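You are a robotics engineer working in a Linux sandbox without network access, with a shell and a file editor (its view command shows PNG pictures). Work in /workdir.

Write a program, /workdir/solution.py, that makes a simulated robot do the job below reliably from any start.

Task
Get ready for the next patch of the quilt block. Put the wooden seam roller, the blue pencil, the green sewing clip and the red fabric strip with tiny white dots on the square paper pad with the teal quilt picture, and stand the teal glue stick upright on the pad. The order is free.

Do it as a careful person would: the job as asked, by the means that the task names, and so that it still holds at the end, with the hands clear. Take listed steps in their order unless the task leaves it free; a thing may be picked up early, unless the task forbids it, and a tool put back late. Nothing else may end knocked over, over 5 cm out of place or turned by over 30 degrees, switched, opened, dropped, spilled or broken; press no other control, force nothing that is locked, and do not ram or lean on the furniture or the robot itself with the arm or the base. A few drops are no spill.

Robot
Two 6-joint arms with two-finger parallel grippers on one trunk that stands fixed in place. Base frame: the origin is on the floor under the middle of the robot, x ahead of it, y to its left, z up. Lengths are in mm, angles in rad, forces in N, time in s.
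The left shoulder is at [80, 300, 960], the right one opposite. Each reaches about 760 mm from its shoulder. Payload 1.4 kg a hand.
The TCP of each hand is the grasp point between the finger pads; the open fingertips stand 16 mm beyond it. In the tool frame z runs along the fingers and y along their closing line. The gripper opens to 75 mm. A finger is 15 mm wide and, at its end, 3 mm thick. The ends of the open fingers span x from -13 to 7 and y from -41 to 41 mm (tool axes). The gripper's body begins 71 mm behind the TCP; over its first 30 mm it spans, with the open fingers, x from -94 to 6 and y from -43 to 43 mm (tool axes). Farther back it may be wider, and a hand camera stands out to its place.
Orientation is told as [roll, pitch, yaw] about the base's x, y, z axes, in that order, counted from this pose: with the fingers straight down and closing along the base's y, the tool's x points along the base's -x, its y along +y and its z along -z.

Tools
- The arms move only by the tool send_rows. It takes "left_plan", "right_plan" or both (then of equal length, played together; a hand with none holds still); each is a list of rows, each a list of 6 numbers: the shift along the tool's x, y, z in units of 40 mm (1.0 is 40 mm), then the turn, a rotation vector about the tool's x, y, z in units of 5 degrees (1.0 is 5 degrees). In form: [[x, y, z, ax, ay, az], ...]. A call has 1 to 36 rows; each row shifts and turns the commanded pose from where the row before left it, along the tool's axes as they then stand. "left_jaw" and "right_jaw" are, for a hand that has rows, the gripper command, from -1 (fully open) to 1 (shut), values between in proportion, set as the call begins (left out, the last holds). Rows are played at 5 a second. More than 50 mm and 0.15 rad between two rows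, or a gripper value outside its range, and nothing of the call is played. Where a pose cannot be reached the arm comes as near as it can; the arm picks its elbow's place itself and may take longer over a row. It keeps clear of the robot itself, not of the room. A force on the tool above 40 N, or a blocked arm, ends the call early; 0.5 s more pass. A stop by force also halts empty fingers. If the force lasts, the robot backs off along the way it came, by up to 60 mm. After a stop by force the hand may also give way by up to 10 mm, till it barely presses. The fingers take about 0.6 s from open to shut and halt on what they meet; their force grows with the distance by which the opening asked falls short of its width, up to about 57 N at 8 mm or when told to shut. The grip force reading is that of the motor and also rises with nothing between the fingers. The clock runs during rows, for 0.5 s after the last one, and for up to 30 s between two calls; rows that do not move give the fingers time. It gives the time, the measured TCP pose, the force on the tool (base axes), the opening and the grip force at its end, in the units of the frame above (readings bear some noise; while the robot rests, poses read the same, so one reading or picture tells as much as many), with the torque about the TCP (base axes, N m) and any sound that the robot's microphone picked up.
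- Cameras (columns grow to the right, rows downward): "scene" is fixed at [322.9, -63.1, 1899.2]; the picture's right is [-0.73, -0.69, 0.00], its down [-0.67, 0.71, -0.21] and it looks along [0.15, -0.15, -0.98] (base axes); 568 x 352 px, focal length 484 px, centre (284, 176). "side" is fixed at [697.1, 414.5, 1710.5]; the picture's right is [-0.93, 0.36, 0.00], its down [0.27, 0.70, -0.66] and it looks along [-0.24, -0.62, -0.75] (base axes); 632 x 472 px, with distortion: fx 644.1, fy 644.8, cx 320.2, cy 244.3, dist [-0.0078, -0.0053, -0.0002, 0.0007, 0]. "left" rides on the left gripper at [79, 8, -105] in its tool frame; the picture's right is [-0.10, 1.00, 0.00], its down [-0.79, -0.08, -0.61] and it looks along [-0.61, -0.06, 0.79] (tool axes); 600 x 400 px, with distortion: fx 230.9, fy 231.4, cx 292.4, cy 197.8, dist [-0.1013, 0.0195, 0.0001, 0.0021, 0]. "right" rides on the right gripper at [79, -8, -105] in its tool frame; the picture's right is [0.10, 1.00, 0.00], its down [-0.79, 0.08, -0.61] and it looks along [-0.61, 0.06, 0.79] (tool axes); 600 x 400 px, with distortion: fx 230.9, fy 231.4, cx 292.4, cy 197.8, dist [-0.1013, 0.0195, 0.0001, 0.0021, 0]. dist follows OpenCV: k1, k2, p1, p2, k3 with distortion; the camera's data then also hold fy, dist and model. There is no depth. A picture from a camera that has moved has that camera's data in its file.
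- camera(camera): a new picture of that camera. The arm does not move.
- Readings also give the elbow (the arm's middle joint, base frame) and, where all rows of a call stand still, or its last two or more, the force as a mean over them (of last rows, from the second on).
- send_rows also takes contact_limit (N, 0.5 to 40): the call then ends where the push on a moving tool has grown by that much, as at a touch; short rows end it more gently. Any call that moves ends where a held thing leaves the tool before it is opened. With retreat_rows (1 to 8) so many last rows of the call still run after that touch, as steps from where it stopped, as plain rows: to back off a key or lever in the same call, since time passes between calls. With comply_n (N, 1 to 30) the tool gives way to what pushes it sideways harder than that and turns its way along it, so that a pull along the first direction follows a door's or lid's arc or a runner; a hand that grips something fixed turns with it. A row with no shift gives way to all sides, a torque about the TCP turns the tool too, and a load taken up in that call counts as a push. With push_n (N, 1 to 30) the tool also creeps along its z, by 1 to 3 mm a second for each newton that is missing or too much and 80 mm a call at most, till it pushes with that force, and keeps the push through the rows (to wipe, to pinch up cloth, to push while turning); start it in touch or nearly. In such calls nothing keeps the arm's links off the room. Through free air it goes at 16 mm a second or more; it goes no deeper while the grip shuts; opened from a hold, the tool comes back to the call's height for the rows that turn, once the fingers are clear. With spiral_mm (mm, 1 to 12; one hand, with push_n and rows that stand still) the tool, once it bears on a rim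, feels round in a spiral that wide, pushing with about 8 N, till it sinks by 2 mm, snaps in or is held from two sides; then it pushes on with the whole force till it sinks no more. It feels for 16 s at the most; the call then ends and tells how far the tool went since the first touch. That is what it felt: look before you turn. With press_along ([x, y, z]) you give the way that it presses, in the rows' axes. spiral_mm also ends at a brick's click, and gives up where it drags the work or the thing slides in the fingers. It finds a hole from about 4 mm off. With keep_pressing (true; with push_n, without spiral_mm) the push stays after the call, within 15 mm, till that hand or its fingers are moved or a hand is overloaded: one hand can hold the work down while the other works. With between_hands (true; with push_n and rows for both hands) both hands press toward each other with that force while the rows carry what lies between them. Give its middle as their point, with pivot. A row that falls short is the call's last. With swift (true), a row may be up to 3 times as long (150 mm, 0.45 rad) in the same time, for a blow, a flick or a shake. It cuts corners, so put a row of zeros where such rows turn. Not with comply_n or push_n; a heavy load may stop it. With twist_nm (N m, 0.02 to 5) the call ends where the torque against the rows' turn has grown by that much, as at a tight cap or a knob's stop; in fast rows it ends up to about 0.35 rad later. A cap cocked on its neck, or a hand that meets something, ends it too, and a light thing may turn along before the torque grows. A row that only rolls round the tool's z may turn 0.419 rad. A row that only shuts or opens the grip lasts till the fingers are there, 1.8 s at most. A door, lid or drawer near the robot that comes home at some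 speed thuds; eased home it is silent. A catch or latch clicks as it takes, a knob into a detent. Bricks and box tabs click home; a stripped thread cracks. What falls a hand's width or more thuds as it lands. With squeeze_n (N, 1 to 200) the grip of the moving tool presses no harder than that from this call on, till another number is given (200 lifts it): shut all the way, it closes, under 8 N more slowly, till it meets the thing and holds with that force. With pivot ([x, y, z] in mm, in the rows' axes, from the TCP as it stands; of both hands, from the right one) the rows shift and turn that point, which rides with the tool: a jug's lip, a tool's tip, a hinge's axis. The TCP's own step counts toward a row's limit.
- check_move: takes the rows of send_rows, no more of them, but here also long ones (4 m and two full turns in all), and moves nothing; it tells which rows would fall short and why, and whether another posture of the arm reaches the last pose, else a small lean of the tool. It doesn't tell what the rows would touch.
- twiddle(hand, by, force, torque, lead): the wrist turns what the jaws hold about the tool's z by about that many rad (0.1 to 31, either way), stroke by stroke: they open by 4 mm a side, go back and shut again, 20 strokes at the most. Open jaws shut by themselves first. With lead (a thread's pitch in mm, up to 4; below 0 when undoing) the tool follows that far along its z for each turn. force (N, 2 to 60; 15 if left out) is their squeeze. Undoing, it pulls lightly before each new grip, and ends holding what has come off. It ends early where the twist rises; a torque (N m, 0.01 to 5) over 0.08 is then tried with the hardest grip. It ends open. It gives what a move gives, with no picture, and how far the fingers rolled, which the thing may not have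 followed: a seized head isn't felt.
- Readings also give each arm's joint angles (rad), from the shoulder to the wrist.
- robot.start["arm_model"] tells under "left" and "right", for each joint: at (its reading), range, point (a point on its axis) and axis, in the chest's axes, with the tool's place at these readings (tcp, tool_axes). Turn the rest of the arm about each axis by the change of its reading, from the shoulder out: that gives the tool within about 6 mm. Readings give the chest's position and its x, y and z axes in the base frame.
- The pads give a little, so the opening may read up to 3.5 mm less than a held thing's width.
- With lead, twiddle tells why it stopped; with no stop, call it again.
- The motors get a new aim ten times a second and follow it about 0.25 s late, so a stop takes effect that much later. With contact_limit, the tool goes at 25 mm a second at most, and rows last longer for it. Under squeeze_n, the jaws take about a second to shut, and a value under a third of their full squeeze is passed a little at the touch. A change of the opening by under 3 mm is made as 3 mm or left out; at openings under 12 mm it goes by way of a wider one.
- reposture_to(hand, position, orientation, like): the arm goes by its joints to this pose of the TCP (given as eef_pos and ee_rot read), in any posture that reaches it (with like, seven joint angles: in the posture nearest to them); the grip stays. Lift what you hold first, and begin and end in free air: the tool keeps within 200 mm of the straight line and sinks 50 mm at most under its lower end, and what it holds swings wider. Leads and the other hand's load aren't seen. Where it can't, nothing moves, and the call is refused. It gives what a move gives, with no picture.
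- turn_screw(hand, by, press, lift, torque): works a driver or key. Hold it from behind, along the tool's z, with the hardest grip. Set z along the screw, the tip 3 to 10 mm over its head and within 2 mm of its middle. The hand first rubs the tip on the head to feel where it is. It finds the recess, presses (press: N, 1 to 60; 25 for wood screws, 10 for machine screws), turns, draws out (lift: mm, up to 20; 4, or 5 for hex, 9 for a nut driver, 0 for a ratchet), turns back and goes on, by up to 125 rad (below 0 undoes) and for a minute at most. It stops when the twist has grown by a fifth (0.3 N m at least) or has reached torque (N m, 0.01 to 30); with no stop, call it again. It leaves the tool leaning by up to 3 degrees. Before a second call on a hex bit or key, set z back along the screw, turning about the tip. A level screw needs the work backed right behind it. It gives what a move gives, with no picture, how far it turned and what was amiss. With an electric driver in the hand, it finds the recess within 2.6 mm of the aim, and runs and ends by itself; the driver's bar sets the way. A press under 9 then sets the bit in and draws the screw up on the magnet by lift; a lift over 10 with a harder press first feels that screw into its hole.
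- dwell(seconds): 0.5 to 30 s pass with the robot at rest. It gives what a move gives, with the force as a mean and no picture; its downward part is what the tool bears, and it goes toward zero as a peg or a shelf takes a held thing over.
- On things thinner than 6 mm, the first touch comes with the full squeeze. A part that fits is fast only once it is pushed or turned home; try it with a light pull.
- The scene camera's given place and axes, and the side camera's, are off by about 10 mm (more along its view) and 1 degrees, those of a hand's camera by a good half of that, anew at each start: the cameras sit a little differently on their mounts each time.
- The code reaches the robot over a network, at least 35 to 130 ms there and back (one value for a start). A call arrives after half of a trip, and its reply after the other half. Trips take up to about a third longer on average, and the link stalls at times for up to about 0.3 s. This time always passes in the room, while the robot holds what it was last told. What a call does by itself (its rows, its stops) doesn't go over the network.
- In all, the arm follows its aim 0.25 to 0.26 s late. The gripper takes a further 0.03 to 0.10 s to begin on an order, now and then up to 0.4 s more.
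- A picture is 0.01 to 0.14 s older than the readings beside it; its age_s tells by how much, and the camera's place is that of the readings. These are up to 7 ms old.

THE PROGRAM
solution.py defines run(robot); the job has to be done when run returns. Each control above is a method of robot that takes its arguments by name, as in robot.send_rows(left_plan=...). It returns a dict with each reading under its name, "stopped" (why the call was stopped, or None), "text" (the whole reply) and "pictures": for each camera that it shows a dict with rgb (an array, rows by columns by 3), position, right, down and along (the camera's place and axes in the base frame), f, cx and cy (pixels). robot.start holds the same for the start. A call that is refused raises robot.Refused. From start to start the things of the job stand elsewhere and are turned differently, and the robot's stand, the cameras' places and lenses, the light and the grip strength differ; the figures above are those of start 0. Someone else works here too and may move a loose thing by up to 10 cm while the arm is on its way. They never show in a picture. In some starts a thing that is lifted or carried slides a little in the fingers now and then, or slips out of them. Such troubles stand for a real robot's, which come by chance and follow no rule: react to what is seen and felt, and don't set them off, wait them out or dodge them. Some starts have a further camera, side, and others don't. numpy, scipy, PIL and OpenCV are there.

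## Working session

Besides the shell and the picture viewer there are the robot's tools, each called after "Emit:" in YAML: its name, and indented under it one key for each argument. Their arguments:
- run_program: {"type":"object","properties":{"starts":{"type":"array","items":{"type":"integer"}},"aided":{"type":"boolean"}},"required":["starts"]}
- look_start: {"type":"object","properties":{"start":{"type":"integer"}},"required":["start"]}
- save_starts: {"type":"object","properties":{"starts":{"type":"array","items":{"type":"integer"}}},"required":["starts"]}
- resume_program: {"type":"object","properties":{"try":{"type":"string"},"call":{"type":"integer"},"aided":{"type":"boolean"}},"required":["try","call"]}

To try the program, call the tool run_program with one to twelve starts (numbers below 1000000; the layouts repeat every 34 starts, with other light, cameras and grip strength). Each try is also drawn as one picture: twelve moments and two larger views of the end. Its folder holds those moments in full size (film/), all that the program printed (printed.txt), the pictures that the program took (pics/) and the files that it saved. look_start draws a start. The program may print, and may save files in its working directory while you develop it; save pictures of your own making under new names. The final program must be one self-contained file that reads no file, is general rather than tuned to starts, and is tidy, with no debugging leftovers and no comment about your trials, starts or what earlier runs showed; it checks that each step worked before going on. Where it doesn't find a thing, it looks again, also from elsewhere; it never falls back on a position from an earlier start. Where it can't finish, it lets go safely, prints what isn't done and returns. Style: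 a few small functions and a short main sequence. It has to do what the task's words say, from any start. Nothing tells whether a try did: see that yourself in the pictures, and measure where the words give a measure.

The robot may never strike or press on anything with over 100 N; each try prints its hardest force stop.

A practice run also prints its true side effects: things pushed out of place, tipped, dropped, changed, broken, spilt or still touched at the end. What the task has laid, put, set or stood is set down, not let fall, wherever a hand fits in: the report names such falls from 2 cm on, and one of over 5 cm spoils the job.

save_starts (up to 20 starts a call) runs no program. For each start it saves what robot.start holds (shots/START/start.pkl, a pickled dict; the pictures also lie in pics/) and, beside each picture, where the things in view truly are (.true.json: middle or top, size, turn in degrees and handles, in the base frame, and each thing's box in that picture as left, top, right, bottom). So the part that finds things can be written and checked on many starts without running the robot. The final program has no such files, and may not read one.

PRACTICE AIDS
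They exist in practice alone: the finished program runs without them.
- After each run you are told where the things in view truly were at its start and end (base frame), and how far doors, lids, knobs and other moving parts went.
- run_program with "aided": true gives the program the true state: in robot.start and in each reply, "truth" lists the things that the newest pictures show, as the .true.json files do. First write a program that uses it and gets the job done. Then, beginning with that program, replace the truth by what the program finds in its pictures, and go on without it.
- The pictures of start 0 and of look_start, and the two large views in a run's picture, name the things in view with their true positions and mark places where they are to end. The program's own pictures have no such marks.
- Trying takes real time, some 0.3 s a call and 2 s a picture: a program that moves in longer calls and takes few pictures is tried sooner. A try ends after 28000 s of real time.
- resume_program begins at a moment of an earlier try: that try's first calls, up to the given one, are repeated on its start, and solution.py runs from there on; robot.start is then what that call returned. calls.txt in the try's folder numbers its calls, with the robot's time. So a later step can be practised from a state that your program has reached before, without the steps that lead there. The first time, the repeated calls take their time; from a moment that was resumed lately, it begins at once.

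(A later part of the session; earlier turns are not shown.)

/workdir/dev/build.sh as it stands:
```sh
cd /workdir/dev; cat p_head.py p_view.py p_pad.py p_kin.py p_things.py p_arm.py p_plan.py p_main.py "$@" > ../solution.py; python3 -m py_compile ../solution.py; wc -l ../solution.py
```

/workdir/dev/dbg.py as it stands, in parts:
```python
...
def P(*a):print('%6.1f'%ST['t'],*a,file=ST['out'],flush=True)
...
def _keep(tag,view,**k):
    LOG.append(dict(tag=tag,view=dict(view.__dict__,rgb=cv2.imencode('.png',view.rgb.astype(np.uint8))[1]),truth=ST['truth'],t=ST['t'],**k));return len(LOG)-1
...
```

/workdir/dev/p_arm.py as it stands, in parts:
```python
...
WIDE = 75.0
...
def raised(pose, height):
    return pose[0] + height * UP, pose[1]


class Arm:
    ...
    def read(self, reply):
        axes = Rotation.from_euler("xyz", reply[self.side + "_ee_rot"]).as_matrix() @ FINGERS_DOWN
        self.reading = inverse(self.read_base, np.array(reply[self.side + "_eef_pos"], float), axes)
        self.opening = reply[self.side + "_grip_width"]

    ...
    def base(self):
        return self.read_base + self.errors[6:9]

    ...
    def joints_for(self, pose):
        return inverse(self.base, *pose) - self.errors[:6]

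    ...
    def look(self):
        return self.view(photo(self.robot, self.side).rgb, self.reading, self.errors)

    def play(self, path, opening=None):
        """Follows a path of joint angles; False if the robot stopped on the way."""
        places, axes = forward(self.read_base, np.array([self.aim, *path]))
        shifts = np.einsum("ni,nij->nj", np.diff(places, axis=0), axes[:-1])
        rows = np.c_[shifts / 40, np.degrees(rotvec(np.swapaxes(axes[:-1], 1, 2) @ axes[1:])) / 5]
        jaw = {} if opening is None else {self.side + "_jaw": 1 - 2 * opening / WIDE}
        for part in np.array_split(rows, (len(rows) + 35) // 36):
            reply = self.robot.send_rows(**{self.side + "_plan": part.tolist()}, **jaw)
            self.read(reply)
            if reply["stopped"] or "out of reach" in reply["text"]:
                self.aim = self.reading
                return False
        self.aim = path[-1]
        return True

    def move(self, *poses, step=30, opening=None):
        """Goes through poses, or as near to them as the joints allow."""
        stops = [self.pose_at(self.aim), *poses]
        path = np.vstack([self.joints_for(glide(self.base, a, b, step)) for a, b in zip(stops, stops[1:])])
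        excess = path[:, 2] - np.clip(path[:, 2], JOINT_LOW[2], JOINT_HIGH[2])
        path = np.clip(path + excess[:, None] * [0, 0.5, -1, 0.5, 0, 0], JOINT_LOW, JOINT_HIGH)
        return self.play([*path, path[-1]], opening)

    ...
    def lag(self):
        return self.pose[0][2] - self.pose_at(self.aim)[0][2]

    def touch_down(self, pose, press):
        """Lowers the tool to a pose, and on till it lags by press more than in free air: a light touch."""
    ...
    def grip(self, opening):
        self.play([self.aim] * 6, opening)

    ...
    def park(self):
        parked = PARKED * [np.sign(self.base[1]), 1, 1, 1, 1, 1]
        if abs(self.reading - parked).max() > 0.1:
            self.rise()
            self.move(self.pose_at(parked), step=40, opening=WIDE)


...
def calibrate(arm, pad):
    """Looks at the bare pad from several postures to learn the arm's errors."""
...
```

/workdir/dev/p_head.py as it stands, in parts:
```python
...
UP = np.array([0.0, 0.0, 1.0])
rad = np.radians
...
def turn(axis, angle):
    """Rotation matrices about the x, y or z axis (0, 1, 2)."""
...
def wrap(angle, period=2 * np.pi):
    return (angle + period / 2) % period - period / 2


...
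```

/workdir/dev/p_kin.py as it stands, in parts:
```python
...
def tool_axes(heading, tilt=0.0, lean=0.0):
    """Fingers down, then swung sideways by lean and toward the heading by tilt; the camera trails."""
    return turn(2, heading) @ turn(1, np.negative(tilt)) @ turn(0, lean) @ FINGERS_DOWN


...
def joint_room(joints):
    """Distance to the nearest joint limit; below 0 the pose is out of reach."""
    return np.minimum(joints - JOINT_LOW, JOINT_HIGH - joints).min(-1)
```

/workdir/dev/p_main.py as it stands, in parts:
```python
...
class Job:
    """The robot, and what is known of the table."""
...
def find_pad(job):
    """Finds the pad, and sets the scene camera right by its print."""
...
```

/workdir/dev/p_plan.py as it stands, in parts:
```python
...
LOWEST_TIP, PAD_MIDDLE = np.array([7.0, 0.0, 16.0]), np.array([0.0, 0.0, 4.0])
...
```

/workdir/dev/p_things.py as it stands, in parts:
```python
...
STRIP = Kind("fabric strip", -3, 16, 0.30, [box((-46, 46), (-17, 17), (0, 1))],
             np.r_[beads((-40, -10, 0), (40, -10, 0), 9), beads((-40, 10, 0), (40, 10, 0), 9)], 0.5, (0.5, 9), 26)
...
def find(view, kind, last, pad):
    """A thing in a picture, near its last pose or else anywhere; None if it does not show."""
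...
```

```bash
cd /workdir/dev; python3 - <<'E'
s=open('p_arm.py').read()
s=s.replace("def play(self, path, opening=None):","def play(self, path, opening=None, **options):").replace("part.tolist()}, **jaw)","part.tolist()}, **jaw, **options)")
open('p_arm.py','w').write(s)
E
cat > e5.py <<'E'

def _run(robot):
    job=Job(robot);find_pad(job)
    t=find(job.scene,STRIP,None,job.pad);home=t
    arm=job.arms[0 if t.xy[1]>0 else 1];ST['arm']=arm
    calibrate(arm,job.pad)
    bearing=np.arctan2(*(t.xy-arm.base[:2])[::-1]);side=1 if wrap(bearing-t.yaw,np.pi)>0 else -1
    VAR=[('A',26,0,8,0),('B',26,0,20,0),('C',28,0,2,8),('D',50,0,12,0),('E',40,40,12,0),('F',40,40,2,8),('G',18,0,14,0),('H',50,0,2,8)]
    for name,op,skew,press,push in VAR*2:
        def pose_for(t):
            hd=bearing+wrap(t.yaw-bearing,np.pi)+side*rad(skew)
            for tilt in range(10,51,5):
                R=tool_axes(hd,rad(tilt));p=np.r_[t.xy,900.5]-R@LOWEST_TIP
                if joint_room(arm.joints_for((p+40*UP,R)))>0.12:break
            return (p,R),tilt
        pose,tilt=pose_for(t)
        arm.move(raised(pose,50),opening=WIDE);seen=find(arm.look(),STRIP,t,job.pad)
        if not seen:P('lost');break
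        t=seen;pose,tilt=pose_for(t);arm.grip(op)
        arm.touch_down(pose,press);lag=arm.lag();t0=ST['t']
        if push:
            kw=dict(push_n=push,press_along=(-UP@pose[1]).tolist())
            arm.play([arm.aim]*8,**kw);P('   pushed',arm.pose[0]-pose[0],ST['reply'][arm.side+'_force'])
            arm.play([arm.aim]*6,0,**kw);arm.aim=arm.reading
        else:arm.grip(0)
        w=arm.opening;f=ST['reply'][arm.side+'_finger_force'];dt=ST['t']-t0;e=arm.pose[0]-pose[0]
        _keep('closed'+name,arm.look())
        arm.move(raised(pose,45),step=8)
        P('RES',name,'tilt',tilt,'lag %.0f'%lag,'w',w,f,'dt %.1f'%dt,'err',e,'lifted',arm.opening,'OK' if arm.opening>0.5 else 'fail')
        if arm.opening>0.5:
            dyaw=wrap(home.yaw-t.yaw,np.pi);p2=(np.r_[home.xy,900.5]-turn(2,dyaw)@pose[1]@LOWEST_TIP,turn(2,dyaw)@pose[1])
            arm.touch_down(p2,2);t=home;pose=p2
        arm.grip(30);arm.move(raised(pose,30),step=10)
    job.park()
E
sh build.sh dbg.py e5.py
```

```text
1092 ../solution.py
```

Emit:
run_program:
  starts: [12,7,19,3]

```text
start 12: the program ran to its end; ended at 499 s after 278 calls; force stops 0; side effects: none; picture: runs/008_start12/film.png
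truly, at the start (base frame, mm): dotted fabric strip middle [539.0, -226.0, 902.0], its own corners [[490.0, -202.0, 900.0], [496.0, -238.0, 900.0], [588.0, -248.0, 900.0], [582.0, -211.0, 900.0]], 100% lying open; foundation paper pad middle [424.0, -67.0, 903.0], turned 6.0 degrees; seam roller middle [368.0, 108.0, 911.0], turned -140.0 degrees; pencil middle [456.0, -347.0, 904.0], turned 24.0 degrees; sewing clip middle [323.0, -235.0, 904.0], turned 48.0 degrees; glue stick middle [610.0, -80.0, 942.0], turned -90.0 degrees; seam roller wheel middle [320.0, 68.0, 915.0], turned to 9.5 degrees (shut 0.0, open 360.0); green clip jaw middle [324.0, -234.0, 908.0], turned to -0.0 degrees (shut 0.0, open 36.0); iron cord middle [619.0, 415.0, 921.0]
truly, at the end (base frame, mm): dotted fabric strip middle [534.0, -228.0, 907.0], its own corners [[489.0, -246.0, 900.0], [513.0, -262.0, 900.0], [577.0, -210.0, 904.0], [553.0, -192.0, 904.0]], 67% lying open; foundation paper pad middle [424.0, -67.0, 903.0], turned 6.0 degrees; seam roller middle [368.0, 108.0, 911.0], turned -140.0 degrees; pencil middle [456.0, -347.0, 904.0], turned 24.0 degrees; sewing clip middle [323.0, -235.0, 904.0], turned 48.0 degrees; glue stick middle [610.0, -80.0, 942.0], turned -90.0 degrees; green clip jaw middle [324.0, -234.0, 908.0], turned to -0.0 degrees (shut 0.0, open 36.0); spare bobbin middle [628.0, -687.0, 912.0], turned -90.0 degrees; wound bobbin middle [628.0, -723.0, 912.0], turned -90.0 degrees; iron cord middle [619.0, 415.0, 921.0]
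truly, parts that move: seam roller wheel turns from 0 (shut) to 360 (open) degrees: 9.5 at the start, 9.5 to 9.5 on the way, 9.5 at the end; green clip jaw turns from 0 (shut) to 36 (open) degrees: -0 at the start, -0 to -0 on the way, -0 at the end; iron heat dial turns from 0 (shut) to 210 (open) degrees: 0 at the start, 0 to 0 on the way, 0 at the end; bobbin cover slides from 0 (shut) to 45 (open) mm: 0 at the start, 0 to 0 on the way, 0 at the end; thread tension dial turns from -90 (shut) to 90 (open) degrees: -0 at the start, -0 to -0 on the way, -0 at the end; presser foot slides from 0 (shut) to 9 (open) mm: 8.9 at the start, 8.9 to 8.9 on the way, 8.9 at the end
sim 499 s, real 357 s

start 7: the program ran to its end; ended at 190 s after 90 calls; force stops 0; side effects: none; picture: runs/008_start7/film.png
truly, at the start (base frame, mm): dotted fabric strip middle [539.0, -26.0, 902.0], its own corners [[490.0, -2.0, 900.0], [496.0, -38.0, 900.0], [588.0, -48.0, 900.0], [582.0, -11.0, 900.0]], 100% lying open; foundation paper pad middle [460.0, 117.0, 903.0], turned -13.0 degrees; seam roller middle [476.0, 324.0, 911.0], turned -130.0 degrees; pencil middle [509.0, -227.0, 904.0], turned -144.0 degrees; sewing clip middle [340.0, -87.0, 904.0], turned 159.0 degrees; glue stick middle [610.0, 120.0, 942.0], turned -90.0 degrees; seam roller wheel middle [436.0, 277.0, 915.0], turned to 9.5 degrees (shut 0.0, open 360.0); glue stick cap middle [610.0, 120.0, 982.0], turned -90.0 degrees; green clip jaw middle [339.0, -87.0, 908.0], turned to -0.0 degrees (shut 0.0, open 36.0); spare bobbin middle [628.0, -487.0, 912.0], turned -90.0 degrees; wound bobbin middle [628.0, -523.0, 912.0], turned -90.0 degrees; wound bobbin middle [668.0, -487.0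, 912.0], turned -90.0 degrees
truly, at the end (base frame, mm): dotted fabric strip middle [541.0, 10.0, 906.0], its own corners [[498.0, -18.0, 912.0], [526.0, -16.0, 900.0], [583.0, 36.0, 900.0], [550.0, 48.0, 900.0]], 83% lying open; foundation paper pad middle [458.0, 126.0, 903.0], turned -11.0 degrees; seam roller middle [476.0, 324.0, 911.0], turned -130.0 degrees; pencil middle [509.0, -227.0, 904.0], turned -144.0 degrees; sewing clip middle [340.0, -87.0, 904.0], turned 159.0 degrees; glue stick middle [610.0, 120.0, 942.0], turned -90.0 degrees; seam roller wheel middle [436.0, 277.0, 915.0], turned to 9.5 degrees (shut 0.0, open 360.0); iron cord middle [619.0, 615.0, 921.0]; wound bobbin middle [628.0, -523.0, 912.0], turned -90.0 degrees; spare bobbin middle [628.0, -487.0, 912.0], turned -90.0 degrees
truly, parts that move: seam roller wheel turns from 0 (shut) to 360 (open) degrees: 9.5 at the start, 9.5 to 9.5 on the way, 9.5 at the end; green clip jaw turns from 0 (shut) to 36 (open) degrees: -0 at the start, -0 to -0 on the way, -0 at the end; sewing machine power switch turns from -14 (shut) to 14 (open) degrees: 14 at the start, 14 to 14 on the way, 14 at the end; speed slider slides from 0 (shut) to 40 (open) mm: 0 at the start, 0 to 0 on the way, 0 at the end; stitch length dial turns from -60 (shut) to 60 (open) degrees: -60 at the start, -60 to -60 on the way, -60 at the end; bobbin cover slides from 0 (shut) to 45 (open) mm: 0 at the start, 0 to 0 on the way, 0 at the end; thread tension dial turns from -90 (shut) to 90 (open) degrees: -0 at the start, -0 to -0 on the way, -0 at the end; presser foot slides from 0 (shut) to 9 (open) mm: 8.9 at the start, 8.9 to 8.9 on the way, 8.9 at the end
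sim 190 s, real 137 s

start 19: the program ran to its end; ended at 536 s after 316 calls; force stops 0; side effects: none; picture: runs/008_start19/film.png
truly, at the start (base frame, mm): dotted fabric strip middle [539.0, 74.0, 902.0], its own corners [[490.0, 98.0, 900.0], [496.0, 62.0, 900.0], [588.0, 52.0, 900.0], [582.0, 89.0, 900.0]], 100% lying open; foundation paper pad middle [422.0, 229.0, 903.0], turned -170.0 degrees; seam roller middle [400.0, 474.0, 911.0], turned -140.0 degrees; pencil middle [356.0, -95.0, 904.0], turned 38.0 degrees; sewing clip middle [440.0, 33.0, 904.0], turned 67.0 degrees; glue stick middle [610.0, 220.0, 942.0], turned -90.0 degrees; seam roller wheel middle [352.0, 434.0, 915.0], turned to 9.5 degrees (shut 0.0, open 360.0); glue stick cap middle [610.0, 220.0, 982.0], turned -90.0 degrees; green clip jaw middle [440.0, 34.0, 908.0], turned to -0.0 degrees (shut 0.0, open 36.0); wound bobbin middle [628.0, -423.0, 912.0], turned -90.0 degrees; spare bobbin middle [628.0, -387.0, 912.0], turned -90.0 degrees; spare bobbin middle [668.0, -423.0, 912.0], turned -90.0 degrees
truly, at the end (base frame, mm): dotted fabric strip middle [537.0, 75.0, 904.0], its own corners [[486.0, 84.0, 900.0], [504.0, 54.0, 900.0], [585.0, 64.0, 904.0], [566.0, 94.0, 907.0]], 74% lying open; foundation paper pad middle [422.0, 229.0, 903.0], turned -170.0 degrees; seam roller middle [400.0, 474.0, 911.0], turned -140.0 degrees; pencil middle [356.0, -95.0, 904.0], turned 38.0 degrees; sewing clip middle [440.0, 33.0, 904.0], turned 67.0 degrees; glue stick middle [610.0, 220.0, 942.0], turned -90.0 degrees; seam roller wheel middle [352.0, 434.0, 915.0], turned to 9.5 degrees (shut 0.0, open 360.0); iron cord middle [619.0, 715.0, 921.0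]; wound bobbin middle [628.0, -423.0, 912.0], turned -90.0 degrees
truly, parts that move: seam roller wheel turns from 0 (shut) to 360 (open) degrees: 9.5 at the start, 9.5 to 9.5 on the way, 9.5 at the end; green clip jaw turns from 0 (shut) to 36 (open) degrees: -0 at the start, -0 to -0 on the way, -0 at the end; iron heat dial turns from 0 (shut) to 210 (open) degrees: 0 at the start, 0 to 0 on the way, 0 at the end; bobbin cover slides from 0 (shut) to 45 (open) mm: 0 at the start, 0 to 0 on the way, 0 at the end; thread tension dial turns from -90 (shut) to 90 (open) degrees: -0 at the start, -0 to -0 on the way, -0 at the end; presser foot slides from 0 (shut) to 9 (open) mm: 8.9 at the start, 8.9 to 8.9 on the way, 8.9 at the end
sim 536 s, real 412 s

start 3: the program ran to its end; ended at 192 s after 95 calls; force stops 0; side effects: none; picture: runs/008_start3/film.png
truly, at the start (base frame, mm): dotted fabric strip middle [539.0, -26.0, 902.0], its own corners [[490.0, -2.0, 900.0], [496.0, -38.0, 900.0], [588.0, -48.0, 900.0], [582.0, -11.0, 900.0]], 100% lying open; foundation paper pad middle [404.0, 202.0, 903.0], turned -136.0 degrees; seam roller middle [458.0, 429.0, 911.0], turned -178.0 degrees; pencil middle [416.0, -177.0, 904.0], turned 158.0 degrees; sewing clip middle [374.0, -86.0, 904.0], turned -48.0 degrees; glue stick middle [610.0, 120.0, 942.0], turned -90.0 degrees; seam roller wheel middle [396.0, 427.0, 915.0], turned to 9.5 degrees (shut 0.0, open 360.0); glue stick cap middle [610.0, 120.0, 982.0], turned -90.0 degrees; spare bobbin middle [628.0, -487.0, 912.0], turned -90.0 degrees; green clip jaw middle [375.0, -87.0, 908.0], turned to -0.0 degrees (shut 0.0, open 36.0); wound bobbin middle [628.0, -523.0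, 912.0], turned -90.0 degrees; wound bobbin middle [668.0, -487.0, 912.0], turned -90.0 degrees; spare bobbin middle [668.0, -523.0, 912.0], turned -90.0 degrees
truly, at the end (base frame, mm): dotted fabric strip middle [512.0, 14.0, 904.0], its own corners [[469.0, -8.0, 900.0], [502.0, -23.0, 900.0], [556.0, 39.0, 902.0], [522.0, 55.0, 900.0]], 93% lying open; foundation paper pad middle [404.0, 202.0, 903.0], turned -136.0 degrees; seam roller middle [458.0, 429.0, 911.0], turned -178.0 degrees; pencil middle [416.0, -177.0, 904.0], turned 158.0 degrees; sewing clip middle [374.0, -86.0, 904.0], turned -48.0 degrees; glue stick middle [610.0, 120.0, 942.0], turned -90.0 degrees; seam roller wheel middle [396.0, 427.0, 915.0], turned to 9.5 degrees (shut 0.0, open 360.0); iron cord middle [619.0, 615.0, 921.0]; wound bobbin middle [628.0, -523.0, 912.0], turned -90.0 degrees; spare bobbin middle [628.0, -487.0, 912.0], turned -90.0 degrees; spare bobbin middle [668.0, -523.0, 912.0], turned -90.0 degrees
truly, parts that move: seam roller wheel turns from 0 (shut) to 360 (open) degrees: 9.5 at the start, 9.5 to 9.5 on the way, 9.5 at the end; green clip jaw turns from 0 (shut) to 36 (open) degrees: -0 at the start, -0 to -0 on the way, -0 at the end; iron heat dial turns from 0 (shut) to 210 (open) degrees: 0 at the start, 0 to 0 on the way, 0 at the end; sewing machine power switch turns from -14 (shut) to 14 (open) degrees: 14 at the start, 14 to 14 on the way, 14 at the end; speed slider slides from 0 (shut) to 40 (open) mm: 0 at the start, 0 to 0 on the way, 0 at the end; bobbin cover slides from 0 (shut) to 45 (open) mm: 0 at the start, 0 to 0 on the way, 0 at the end
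sim 192 s, real 127 s
```

```bash
cd /workdir; for s in 12 7 19 3; do echo == $s; grep -E 'RES|STOP|lost|pushed' runs/008_start$s/dbg.txt | sed 's/  */ /g' | cut -c1-230; done
```

```text
== 12
 69.8 RES A tilt 15 lag 0 w 1.4 52.3 dt 2.4 err [ 1.1 -0.1 -0.6] lifted 1.4 OK
 93.6 RES B tilt 15 lag 14 w 1.4 59.8 dt 2.0 err [ 3.1 -0.1 -1.8] lifted 1.4 OK
 114.4 pushed [ 1.4 0.1 -1.5] [5.5, 1.2, 6.4]
 119.7 RES C tilt 15 lag -2 w 1.4 60.5 dt 4.6 err [ 4.2 0.3 -2.4] lifted 1.4 OK
 147.4 RES D tilt 15 lag -4 w 1.4 60.6 dt 2.2 err [ 1.3 -4.5 -2.8] lifted 1.4 OK
 179.6 RES E tilt 20 lag -5 w 1.4 60.5 dt 2.0 err [ 1.7 -0. -2.6] lifted 1.4 OK
 210.2 pushed [-0.4 -0.5 -3.1] [6.5, 1.1, 8.1]
 215.5 RES F tilt 25 lag -15 w 1.4 60.1 dt 4.6 err [ 4.6 -0.8 -3.9] lifted 1.4 OK
 255.7 RES G tilt 15 lag -6 w 0.4 35.8 dt 2.2 err [ 1.6 0.6 -2.3] lifted 0.4 fail
 274.8 pushed [ 1.5 -0.6 -2.7] [-4.4, -0.3, 4.3]
 280.4 RES H tilt 15 lag -17 w 1.4 54.2 dt 4.9 err [ 7.7 -1.1 -3.6] lifted 1.4 OK
 317.8 RES A tilt 15 lag -12 w 1.4 59.7 dt 2.0 err [ 0.5 -3.6 -2.6] lifted 1.4 OK
 347.9 RES B tilt 15 lag -1 w 1.4 59.8 dt 2.0 err [-0.1 -5.1 -3.4] lifted 1.4 OK
 369.9 pushed [-0.8 0.3 -2.8] [6.6, 1.1, 6.8]
 375.4 RES C tilt 15 lag -20 w 1.4 59.9 dt 4.6 err [-1.2 -2.8 -3.3] lifted 1.4 OK
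 402.6 RES D tilt 20 lag -11 w 1.4 59.9 dt 2.3 err [ 1.4 -11.2 -2.3] lifted 1.4 OK
 433.4 RES E tilt 20 lag -11 w 1.4 59.9 dt 2.0 err [ 5.8 -4.7 -2.6] lifted 1.4 OK
 465.9 pushed [ 0.8 0. -3.8] [6.7, 0.5, 8.1]
 471.2 RES F tilt 30 lag -15 w 1.4 60.0 dt 4.5 err [ 2.6 0.6 -4.6] lifted 1.4 OK
 491.7 lost
== 7
 74.2 RES A tilt 35 lag 3 w 0.4 36.6 dt 2.2 err [4.4 2.5 0.8] lifted 0.4 fail
 95.4 RES B tilt 30 lag 21 w 1.6 50.1 dt 2.0 err [11.4 6.1 -0.2] lifted 1.5 OK
 120.8 pushed [12. 5. 0.5] [8.3, 6.8, 5.9]
 129.3 RES C tilt 35 lag -1 w 1.6 49.7 dt 7.5 err [23.9 11.7 -2. ] lifted 1.6 OK
 161.7 RES D tilt 35 lag -11 w 1.6 50.2 dt 2.6 err [ 7.6 13.6 -1.1] lifted 1.6 OK
 180.3 lost
== 19
 70.6 RES A tilt 30 lag 5 w 1.4 46.1 dt 2.4 err [ 4.3 -1.8 4.2] lifted 1.4 OK
 97.8 RES B tilt 30 lag 18 w 1.4 56.3 dt 2.0 err [ 8.4 -3.6 3.5] lifted 1.4 OK
 118.8 pushed [ 9.4 -5. 2.4] [5.2, -3.3, 7.0]
 125.7 RES C tilt 30 lag 1 w 1.6 56.1 dt 6.2 err [ 21.1 -10. 2. ] lifted 1.6 OK
 135.1 STOP None ["left hand out of reach, approached as far as the arm can: row 1 (row 1: the arm can't take that pose from this posture; short by 0.0 mm and 0.052 rad)"]
 152.4 RES D tilt 25 lag -2 w 1.6 56.0 dt 2.2 err [ 3. -0.3 2.1] lifted 1.6 OK
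 179.2 RES E tilt 25 lag -1 w 1.6 56.1 dt 2.2 err [ 3.4 -1.5 1.6] lifted 1.6 OK
 202.7 pushed [0.9 0.8 0.8] [5.2, -1.0, 9.1]
 208.2 RES F tilt 30 lag -10 w 1.6 55.9 dt 5.0 err [ 2.1 -0.8 0.1] lifted 1.6 OK
 241.3 RES G tilt 25 lag -5 w 1.4 41.7 dt 2.2 err [ 3. -2.9 2.4] lifted 1.4 OK
 266.9 pushed [-1.8 1.5 1.8] [5.1, -2.8, 8.0]
 272.4 RES H tilt 25 lag -18 w 1.6 55.5 dt 5.0 err [-1.2 2.5 1.1] lifted 1.6 OK
 301.5 RES A tilt 30 lag -11 w 1.6 55.9 dt 2.6 err [ 8.4 -3.1 3. ] lifted 1.6 OK
 331.2 RES B tilt 30 lag 1 w 1.6 55.9 dt 2.0 err [7.9 0.2 1.8] lifted 1.6 OK
 340.5 STOP None ["left hand out of reach, approached as far as the arm can: row 1 (row 1: the arm can't take that pose from this posture; short by 0.0 mm and 0.052 rad)"]
 355.5 pushed [-0.1 0.7 1.6] [2.9, -3.7, 8.5]
 360.8 RES C tilt 25 lag -6 w 1.6 56.4 dt 4.8 err [0.5 5.2 1.2] lifted 1.6 OK
 389.6 RES D tilt 30 lag -8 w 1.6 55.9 dt 2.2 err [-2.2 0.3 2.1] lifted 1.6 OK
 420.2 RES E tilt 25 lag -7 w 1.6 55.3 dt 2.2 err [5.1 0.2 1.5] lifted 1.6 OK
 447.8 pushed [0.7 0.6 1. ] [5.4, -2.2, 8.1]
 452.9 RES F tilt 30 lag -17 w 1.6 56.1 dt 4.6 err [5.1 0.6 0.4] lifted 1.6 OK
 484.2 RES G tilt 30 lag -6 w 1.6 56.3 dt 2.0 err [2.9 1.3 1.4] lifted 1.6 OK
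 510.1 pushed [-0.5 0.5 1.8] [4.7, -3.2, 9.6]
 515.2 RES H tilt 30 lag -17 w 1.6 56.3 dt 4.6 err [ 1.3 -0.5 1.5] lifted 1.6 OK
== 3
 76.5 RES A tilt 35 lag -0 w 1.6 42.3 dt 2.3 err [ 3.6 1.4 -0.6] lifted 1.6 OK
 104.6 RES B tilt 35 lag 12 w 1.6 58.5 dt 2.0 err [ 8.3 2.7 -1.9] lifted 1.6 OK
 124.9 pushed [10.6 6.1 -2. ] [4.8, 5.4, 4.7]
 133.3 RES C tilt 35 lag -7 w 1.6 58.3 dt 7.2 err [23.5 14.3 -4.4] lifted 1.6 OK
 164.7 RES D tilt 30 lag -10 w 1.2 49.3 dt 2.3 err [ 2.6 5.5 -2.2] lifted 1.2 OK
 182.3 lost
```

```bash
cd /workdir/dev; ls -la; cat build.sh; wc -l p_*.py; cat p_head.py p_view.py p_pad.py p_kin.py
```

```text
total 158180
drwxr-xr-x 2 agent agent     4096 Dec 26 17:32 .
drwxr-xr-x 8 agent agent     4096 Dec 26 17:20 ..
-rw-r--r-- 1 agent agent     1976 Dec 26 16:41 base0.py
-rw-r--r-- 1 agent agent      182 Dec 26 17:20 build.sh
-rw-r--r-- 1 agent agent 52336068 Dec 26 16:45 cal.pkl
-rw-r--r-- 1 agent agent 50882540 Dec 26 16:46 cal2.pkl
-rw-r--r-- 1 agent agent     1065 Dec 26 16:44 cam0.py
-rw-r--r-- 1 agent agent     5296 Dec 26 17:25 dbg.py
-rw-r--r-- 1 agent agent      747 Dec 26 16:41 e1.py
-rw-r--r-- 1 agent agent     1117 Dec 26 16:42 e2.py
-rw-r--r-- 1 agent agent     1290 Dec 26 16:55 e3.py
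-rw-r--r-- 1 agent agent     3669 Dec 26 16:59 e4.py
-rw-r--r-- 1 agent agent     1879 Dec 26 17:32 e5.py
-rw-r--r-- 1 agent agent  1894136 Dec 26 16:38 h0.png
-rw-r--r-- 1 agent agent     1594 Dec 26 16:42 kin0.py
-rw-r--r-- 1 agent agent     1362 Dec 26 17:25 lib.py
-rw-r--r-- 1 agent agent  1851105 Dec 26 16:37 m0.png
-rw-r--r-- 1 agent agent  1794245 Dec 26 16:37 m12.png
-rw-r--r-- 1 agent agent   609836 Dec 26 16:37 m18.png
-rw-r--r-- 1 agent agent  1954976 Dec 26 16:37 m6.png
-rw-r--r-- 1 agent agent      459 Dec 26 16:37 mont.py
-rw-r--r-- 1 agent agent    10270 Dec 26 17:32 p_arm.py
-rw-r--r-- 1 agent agent     8964 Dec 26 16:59 p_arm0.py
-rw-r--r-- 1 agent agent     1755 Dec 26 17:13 p_head.py
-rw-r--r-- 1 agent agent     2395 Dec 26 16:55 p_kin.py
-rw-r--r-- 1 agent agent     6579 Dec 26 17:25 p_main.py
-rw-r--r-- 1 agent agent     4755 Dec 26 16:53 p_pad.py
-rw-r--r-- 1 agent agent     7175 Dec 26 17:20 p_plan.py
-rw-r--r-- 1 agent agent     9197 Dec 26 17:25 p_things.py
-rw-r--r-- 1 agent agent     1617 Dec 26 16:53 p_view.py
-rw-r--r-- 1 agent agent     2428 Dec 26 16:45 padfit0.py
-rw-r--r-- 1 agent agent  1533541 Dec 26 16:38 s0.png
-rw-r--r-- 1 agent agent 48049630 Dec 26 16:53 scene.pkl
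-rw-r--r-- 1 agent agent      441 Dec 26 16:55 t.py
-rw-r--r-- 1 agent agent     1823 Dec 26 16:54 t2.py
-rw-r--r-- 1 agent agent     1642 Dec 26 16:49 t3.py
-rw-r--r-- 1 agent agent     3198 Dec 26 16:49 t4.py
-rw-r--r-- 1 agent agent     4008 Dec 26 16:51 t5.py
-rw-r--r-- 1 agent agent     1919 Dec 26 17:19 tplan.py
-rw-r--r-- 1 agent agent      357 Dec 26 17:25 v.py
-rw-r--r-- 1 agent agent     1038 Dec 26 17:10 v2.py
-rw-r--r-- 1 agent agent   878981 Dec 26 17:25 z.png
cd /workdir/dev; cat p_head.py p_view.py p_pad.py p_kin.py p_things.py p_arm.py p_plan.py p_main.py "$@" > ../solution.py; python3 -m py_compile ../solution.py; wc -l ../solution.py
  219 p_arm.py
  183 p_arm0.py
   60 p_head.py
   43 p_kin.py
  164 p_main.py
  102 p_pad.py
  141 p_plan.py
  196 p_things.py
   37 p_view.py
 1145 total
"""Put the seam roller, pencil, sewing clip, dotted strip and glue stick on the paper pad.

The pad's printed cover is the yardstick: it fixes the table frame for the scene camera, and each
arm measures its own joint errors and camera mount against it. Lengths are mm, angles rad.
"""
from dataclasses import dataclass, replace
from itertools import product
from operator import itemgetter

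import cv2
import numpy as np
from scipy.optimize import least_squares
from scipy.spatial.transform import Rotation

TABLE, PAD_TOP = 900.0, 906.7
PAD_HALF = np.array([92.0, 95.0])
UP = np.array([0.0, 0.0, 1.0])
rad = np.radians


# ---------------------------------------------------------------- geometry

def turn(axis, angle):
    """Rotation matrices about the x, y or z axis (0, 1, 2)."""
    angle = np.asarray(angle, float)
    i, j = (axis + 1) % 3, (axis + 2) % 3
    out = np.zeros(angle.shape + (3, 3))
    out[..., axis, axis] = 1
    out[..., i, i] = out[..., j, j] = np.cos(angle)
    out[..., j, i] = np.sin(angle)
    out[..., i, j] = -np.sin(angle)
    return out


def spin(vector):
    return Rotation.from_rotvec(vector).as_matrix()


def rotvec(matrix):
    return Rotation.from_matrix(matrix).as_rotvec()


def wrap(angle, period=2 * np.pi):
    return (angle + period / 2) % period - period / 2


def unit(angle):
    return np.stack([np.cos(angle), np.sin(angle)], -1)


def at_height(xy, z):
    xy = np.asarray(xy, float)
    return np.concatenate([xy, np.broadcast_to(z, xy.shape[:-1])[..., None]], -1)


def grid(low, high, step):
    """Points of a rectangle as an image-shaped array: x along its columns, y along its rows."""
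    return np.stack(np.meshgrid(np.arange(low[0], high[0], step), np.arange(low[1], high[1], step)), -1)


# ---------------------------------------------------------------- pictures

@dataclass
class View:
    """A picture with its lens, and the place and axes (columns) of its camera."""
    rgb: np.ndarray
    lens: np.ndarray
    dist: np.ndarray
    place: np.ndarray
    axes: np.ndarray

    @staticmethod
    def of(picture):
        f = picture["f"]
        lens = np.array([[f, 0, picture["cx"]], [0, picture.get("fy", f), picture["cy"]], [0, 0, 1.0]])
        axes = spin(rotvec(np.array([picture["right"], picture["down"], picture["along"]], float).T))
        return View(np.asarray(picture["rgb"], np.float32), lens, np.array(picture.get("dist", [0] * 5), float),
                    np.array(picture["position"], float), axes)

    def nudged(self, change):
        return replace(self, place=self.place + change[:3], axes=spin(change[3:]) @ self.axes)

    def pixels(self, points):
        local = (points - self.place) @ self.axes
        x, y = (local[..., i] / np.maximum(local[..., 2], 1e-3) for i in (0, 1))
        k1, k2, p1, p2, k3 = self.dist
        r2 = np.minimum(x * x + y * y, 9)
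        gain = 1 + r2 * (k1 + r2 * (k2 + r2 * k3))
        bent = np.stack([x * gain + 2 * p1 * x * y + p2 * (r2 + 2 * x * x),
                         y * gain + 2 * p2 * x * y + p1 * (r2 + 2 * y * y)], -1)
        return np.clip(bent * self.lens.diagonal()[:2] + self.lens[:2, 2], -1e4, 1e4)

    def colours(self, points):
        """Colours at an image-shaped array of points; black outside the picture."""
        return cv2.remap(self.rgb, self.pixels(points).astype(np.float32), None, cv2.INTER_LINEAR)


# ---------------------------------------------------------------- the pad

LOGS = (10.6, 28.1, 45.9, 63.1)     # half widths of the quilt block's nested squares
BLOCK_Y, BANNER_Y = -8.2, 57.9      # the block's middle and the banner's lower edge on the cover


@dataclass
class Pad:
    middle: np.ndarray
    yaw: float

    def outward(self, xy):
        """Cover coordinates to table coordinates."""
        return self.middle + xy @ turn(2, self.yaw)[:2, :2].T

    def inward(self, xy):
        return (xy - self.middle) @ turn(2, self.yaw)[:2, :2]

    def margin(self, xy):
        """How far points lie inside the pad's outline."""
        return (PAD_HALF - abs(self.inward(xy))).min(-1)

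    def nudged(self, change):
        return Pad(self.middle + change[:2], self.yaw + change[2])


def cover_tealness(xy):
    """How teal the cover's print is at points of the cover."""
    x, y = xy[..., 0], xy[..., 1] - BLOCK_Y
    ring = np.maximum(abs(x), abs(y))
    teal = (ring < LOGS[3]) & (np.searchsorted(LOGS, np.maximum(x, y)) == np.searchsorted(LOGS, ring))
    banner = (xy[..., 1] > BANNER_Y) & (abs(xy) < PAD_HALF).all(-1)
    return np.where(ring < LOGS[0], -1.5, teal + 0.85 * banner).astype(np.float32)


def cover_edges():
    """Points on the borders of the teal print, and their normals toward the lighter side."""
    (a, b, c, d), (w, h), low = LOGS, PAD_HALF - [0, BLOCK_Y], BANNER_Y - BLOCK_Y
    outlines = ([(-w, low), (w, low), (w, h), (-w, h), (-w, low)],
                [(-d, c), (-c, c), (-c, b), (-b, b), (-b, a), (a, a), (a, -b), (b, -b), (b, -c), (c, -c),
                 (c, -d), (d, -d), (d, d), (-d, d), (-d, c)])
    points, normals = [], []
    for outline in map(np.array, outlines):
        for start, end in zip(outline, outline[1:]):
            length = np.linalg.norm(end - start)
            along = (end - start) / length
            for s in np.linspace(3, length - 3, int(length / 5)):
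                points.append(start + s * along + [0, BLOCK_Y])
                normals.append([along[1], -along[0]])
    return np.array(points), np.array(normals)


EDGE_POINTS, EDGE_NORMALS = cover_edges()


def match_cover(view, low, high, yaws, step=4.0):
    """The best match of the cover's print within a rectangle of the table: (score, pad)."""
    spots = grid(np.array(low) - 112, np.array(high) + 112, step)
    rgb = view.colours(at_height(spots, PAD_TOP))
    teal = (rgb[..., 2] - rgb[..., 0]) / (rgb.sum(-1) + 90)
    lit = rgb.max(-1) > 55
    teal = np.clip(teal - np.median(teal[lit] if lit.any() else 0), -0.1, 0.1) * lit
    teal += 0.004 * (np.indices(teal.shape).sum(0) % 2)     # keeps blank areas from matching
    window, best = grid((-112, -112), (112, 112), step), (-1.0, None)
    for yaw in yaws:
        scores = cv2.matchTemplate(teal.astype(np.float32), cover_tealness(Pad(np.zeros(2), yaw).inward(window)),
                                   cv2.TM_CCOEFF_NORMED)
        _, score, _, (column, row) = cv2.minMaxLoc(scores)
        if score > best[0]:
            best = score, Pad(spots[row, column] + 112, yaw)
    return best


def edge_misfit(view, pad, reach):
    """Finds the print's edges near where they should be; gives their misfit (px) for any view and pad."""
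    steps = np.arange(-reach - 1, reach + 1.01, 0.25)
    lines = at_height(pad.outward(EDGE_POINTS[:, None] + EDGE_NORMALS[:, None] * steps[:, None]), PAD_TOP)
    rgb = replace(view, rgb=cv2.GaussianBlur(view.rgb, (0, 0), 0.7)).colours(lines)
    rise = cv2.GaussianBlur(rgb[:, 8:, 0] - rgb[:, :-8, 0], (7, 1), 0)
    peak = rise.argmax(1)
    good = (rise.max(1) > 5) & (peak > 0) & (peak < rise.shape[1] - 1) & (rgb.max(-1).min(1) > 50)
    points, found = EDGE_POINTS[good], view.pixels(lines[good, peak[good] + 4])
    ahead = points + EDGE_NORMALS[good, ::-1] * [1, -1]
    along = view.pixels(at_height(pad.outward(ahead), PAD_TOP)) - view.pixels(at_height(pad.outward(points), PAD_TOP))
    across = along[:, ::-1] * [1, -1] / (np.linalg.norm(along, axis=1)[:, None] + 1e-9)
    return lambda v, p: ((v.pixels(at_height(p.outward(points), PAD_TOP)) - found) * across).sum(1)


def fit_cover(view, pad, camera_slack, pad_slack):
    """Moves camera and pad, each within its slack, till the print fits: (view, pad, share of edges that fit)."""
    slack = np.r_[np.repeat(camera_slack, 3), np.repeat(pad_slack, (2, 1))]
    x = np.zeros(9)

    def moved(y):
        return view.nudged((y * slack)[:6]), pad.nudged((y * slack)[6:])

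    for reach in (7, 5, 3, 2):
        misfit = edge_misfit(*moved(x), reach)
        x = least_squares(lambda y: np.r_[np.arcsinh(misfit(*moved(y)) * 6 / reach), 0.7 * y], x, max_nfev=20).x
    return *moved(x), (abs(misfit(*moved(x))) < 0.7).sum() / len(EDGE_POINTS)


# ---------------------------------------------------------------- arm kinematics

SHOULDER_OUT, UPPER_ARM, FOREARM, WRIST, ELBOW_ZERO = 20.0, 264.0, 252.2, 74.0, 0.240
WRIST_TO_TCP = np.array([44.0, 0.0, 166.3])
JOINT_LOW = np.array([-2.0, -0.45, 0.50, -1.45, -1.2, -1.95])
JOINT_HIGH = np.array([2.0, 1.9, 2.70, 1.48, 1.2, 1.95])
FINGERS_DOWN = np.diag([-1.0, 1.0, -1.0])
FINGERTIPS = np.array([[7.0, -39.3, 16.0], [7.0, 39.3, 16.0]])      # the corners that the hand camera sees


def tool_axes(heading, tilt=0.0, lean=0.0):
    """Fingers down, then swung sideways by lean and toward the heading by tilt; the camera trails."""
    return turn(2, heading) @ turn(1, np.negative(tilt)) @ turn(0, lean) @ FINGERS_DOWN


def forward(base, joints):
    swing, shoulder, elbow, wrist, side, roll = np.moveaxis(joints, -1, 0)
    forearm, pitch = shoulder + elbow - ELBOW_ZERO, np.pi - shoulder - elbow - wrist
    out = SHOULDER_OUT + UPPER_ARM * np.sin(shoulder) + FOREARM * np.sin(forearm) + WRIST * np.sin(pitch)
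    up = UPPER_ARM * np.cos(shoulder) + FOREARM * np.cos(forearm) - WRIST * np.cos(pitch)
    axes = turn(2, swing) @ turn(1, -pitch) @ turn(0, side) @ turn(2, roll) @ FINGERS_DOWN
    return base + at_height(unit(swing) * out[..., None], up) + axes @ WRIST_TO_TCP, axes


def inverse(base, place, axes):
    """Joint angles for poses; a pose beyond reach gives a straight elbow, which is out of range."""
    wrist = place - axes @ WRIST_TO_TCP - base
    swing = np.arctan2(wrist[..., 1], wrist[..., 0])
    local = turn(2, -swing) @ axes @ FINGERS_DOWN
    pitch = np.arctan2(-local[..., 0, 2], local[..., 2, 2])
    out = np.hypot(wrist[..., 0], wrist[..., 1]) - SHOULDER_OUT - WRIST * np.sin(pitch)
    up = wrist[..., 2] + WRIST * np.cos(pitch)
    bend = np.arccos(np.clip((out ** 2 + up ** 2 - UPPER_ARM ** 2 - FOREARM ** 2) / (2 * UPPER_ARM * FOREARM), -1, 1))
    shoulder = np.arctan2(out, up) - np.arctan2(FOREARM * np.sin(bend), UPPER_ARM + FOREARM * np.cos(bend))
    return np.stack([swing, shoulder, bend + ELBOW_ZERO, np.pi - pitch - shoulder - bend - ELBOW_ZERO,
                     -np.arcsin(np.clip(local[..., 1, 2], -1, 1)), np.arctan2(local[..., 1, 0], local[..., 1, 1])], -1)


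def joint_room(joints):
    """Distance to the nearest joint limit; below 0 the pose is out of reach."""
    return np.minimum(joints - JOINT_LOW, JOINT_HIGH - joints).min(-1)
```

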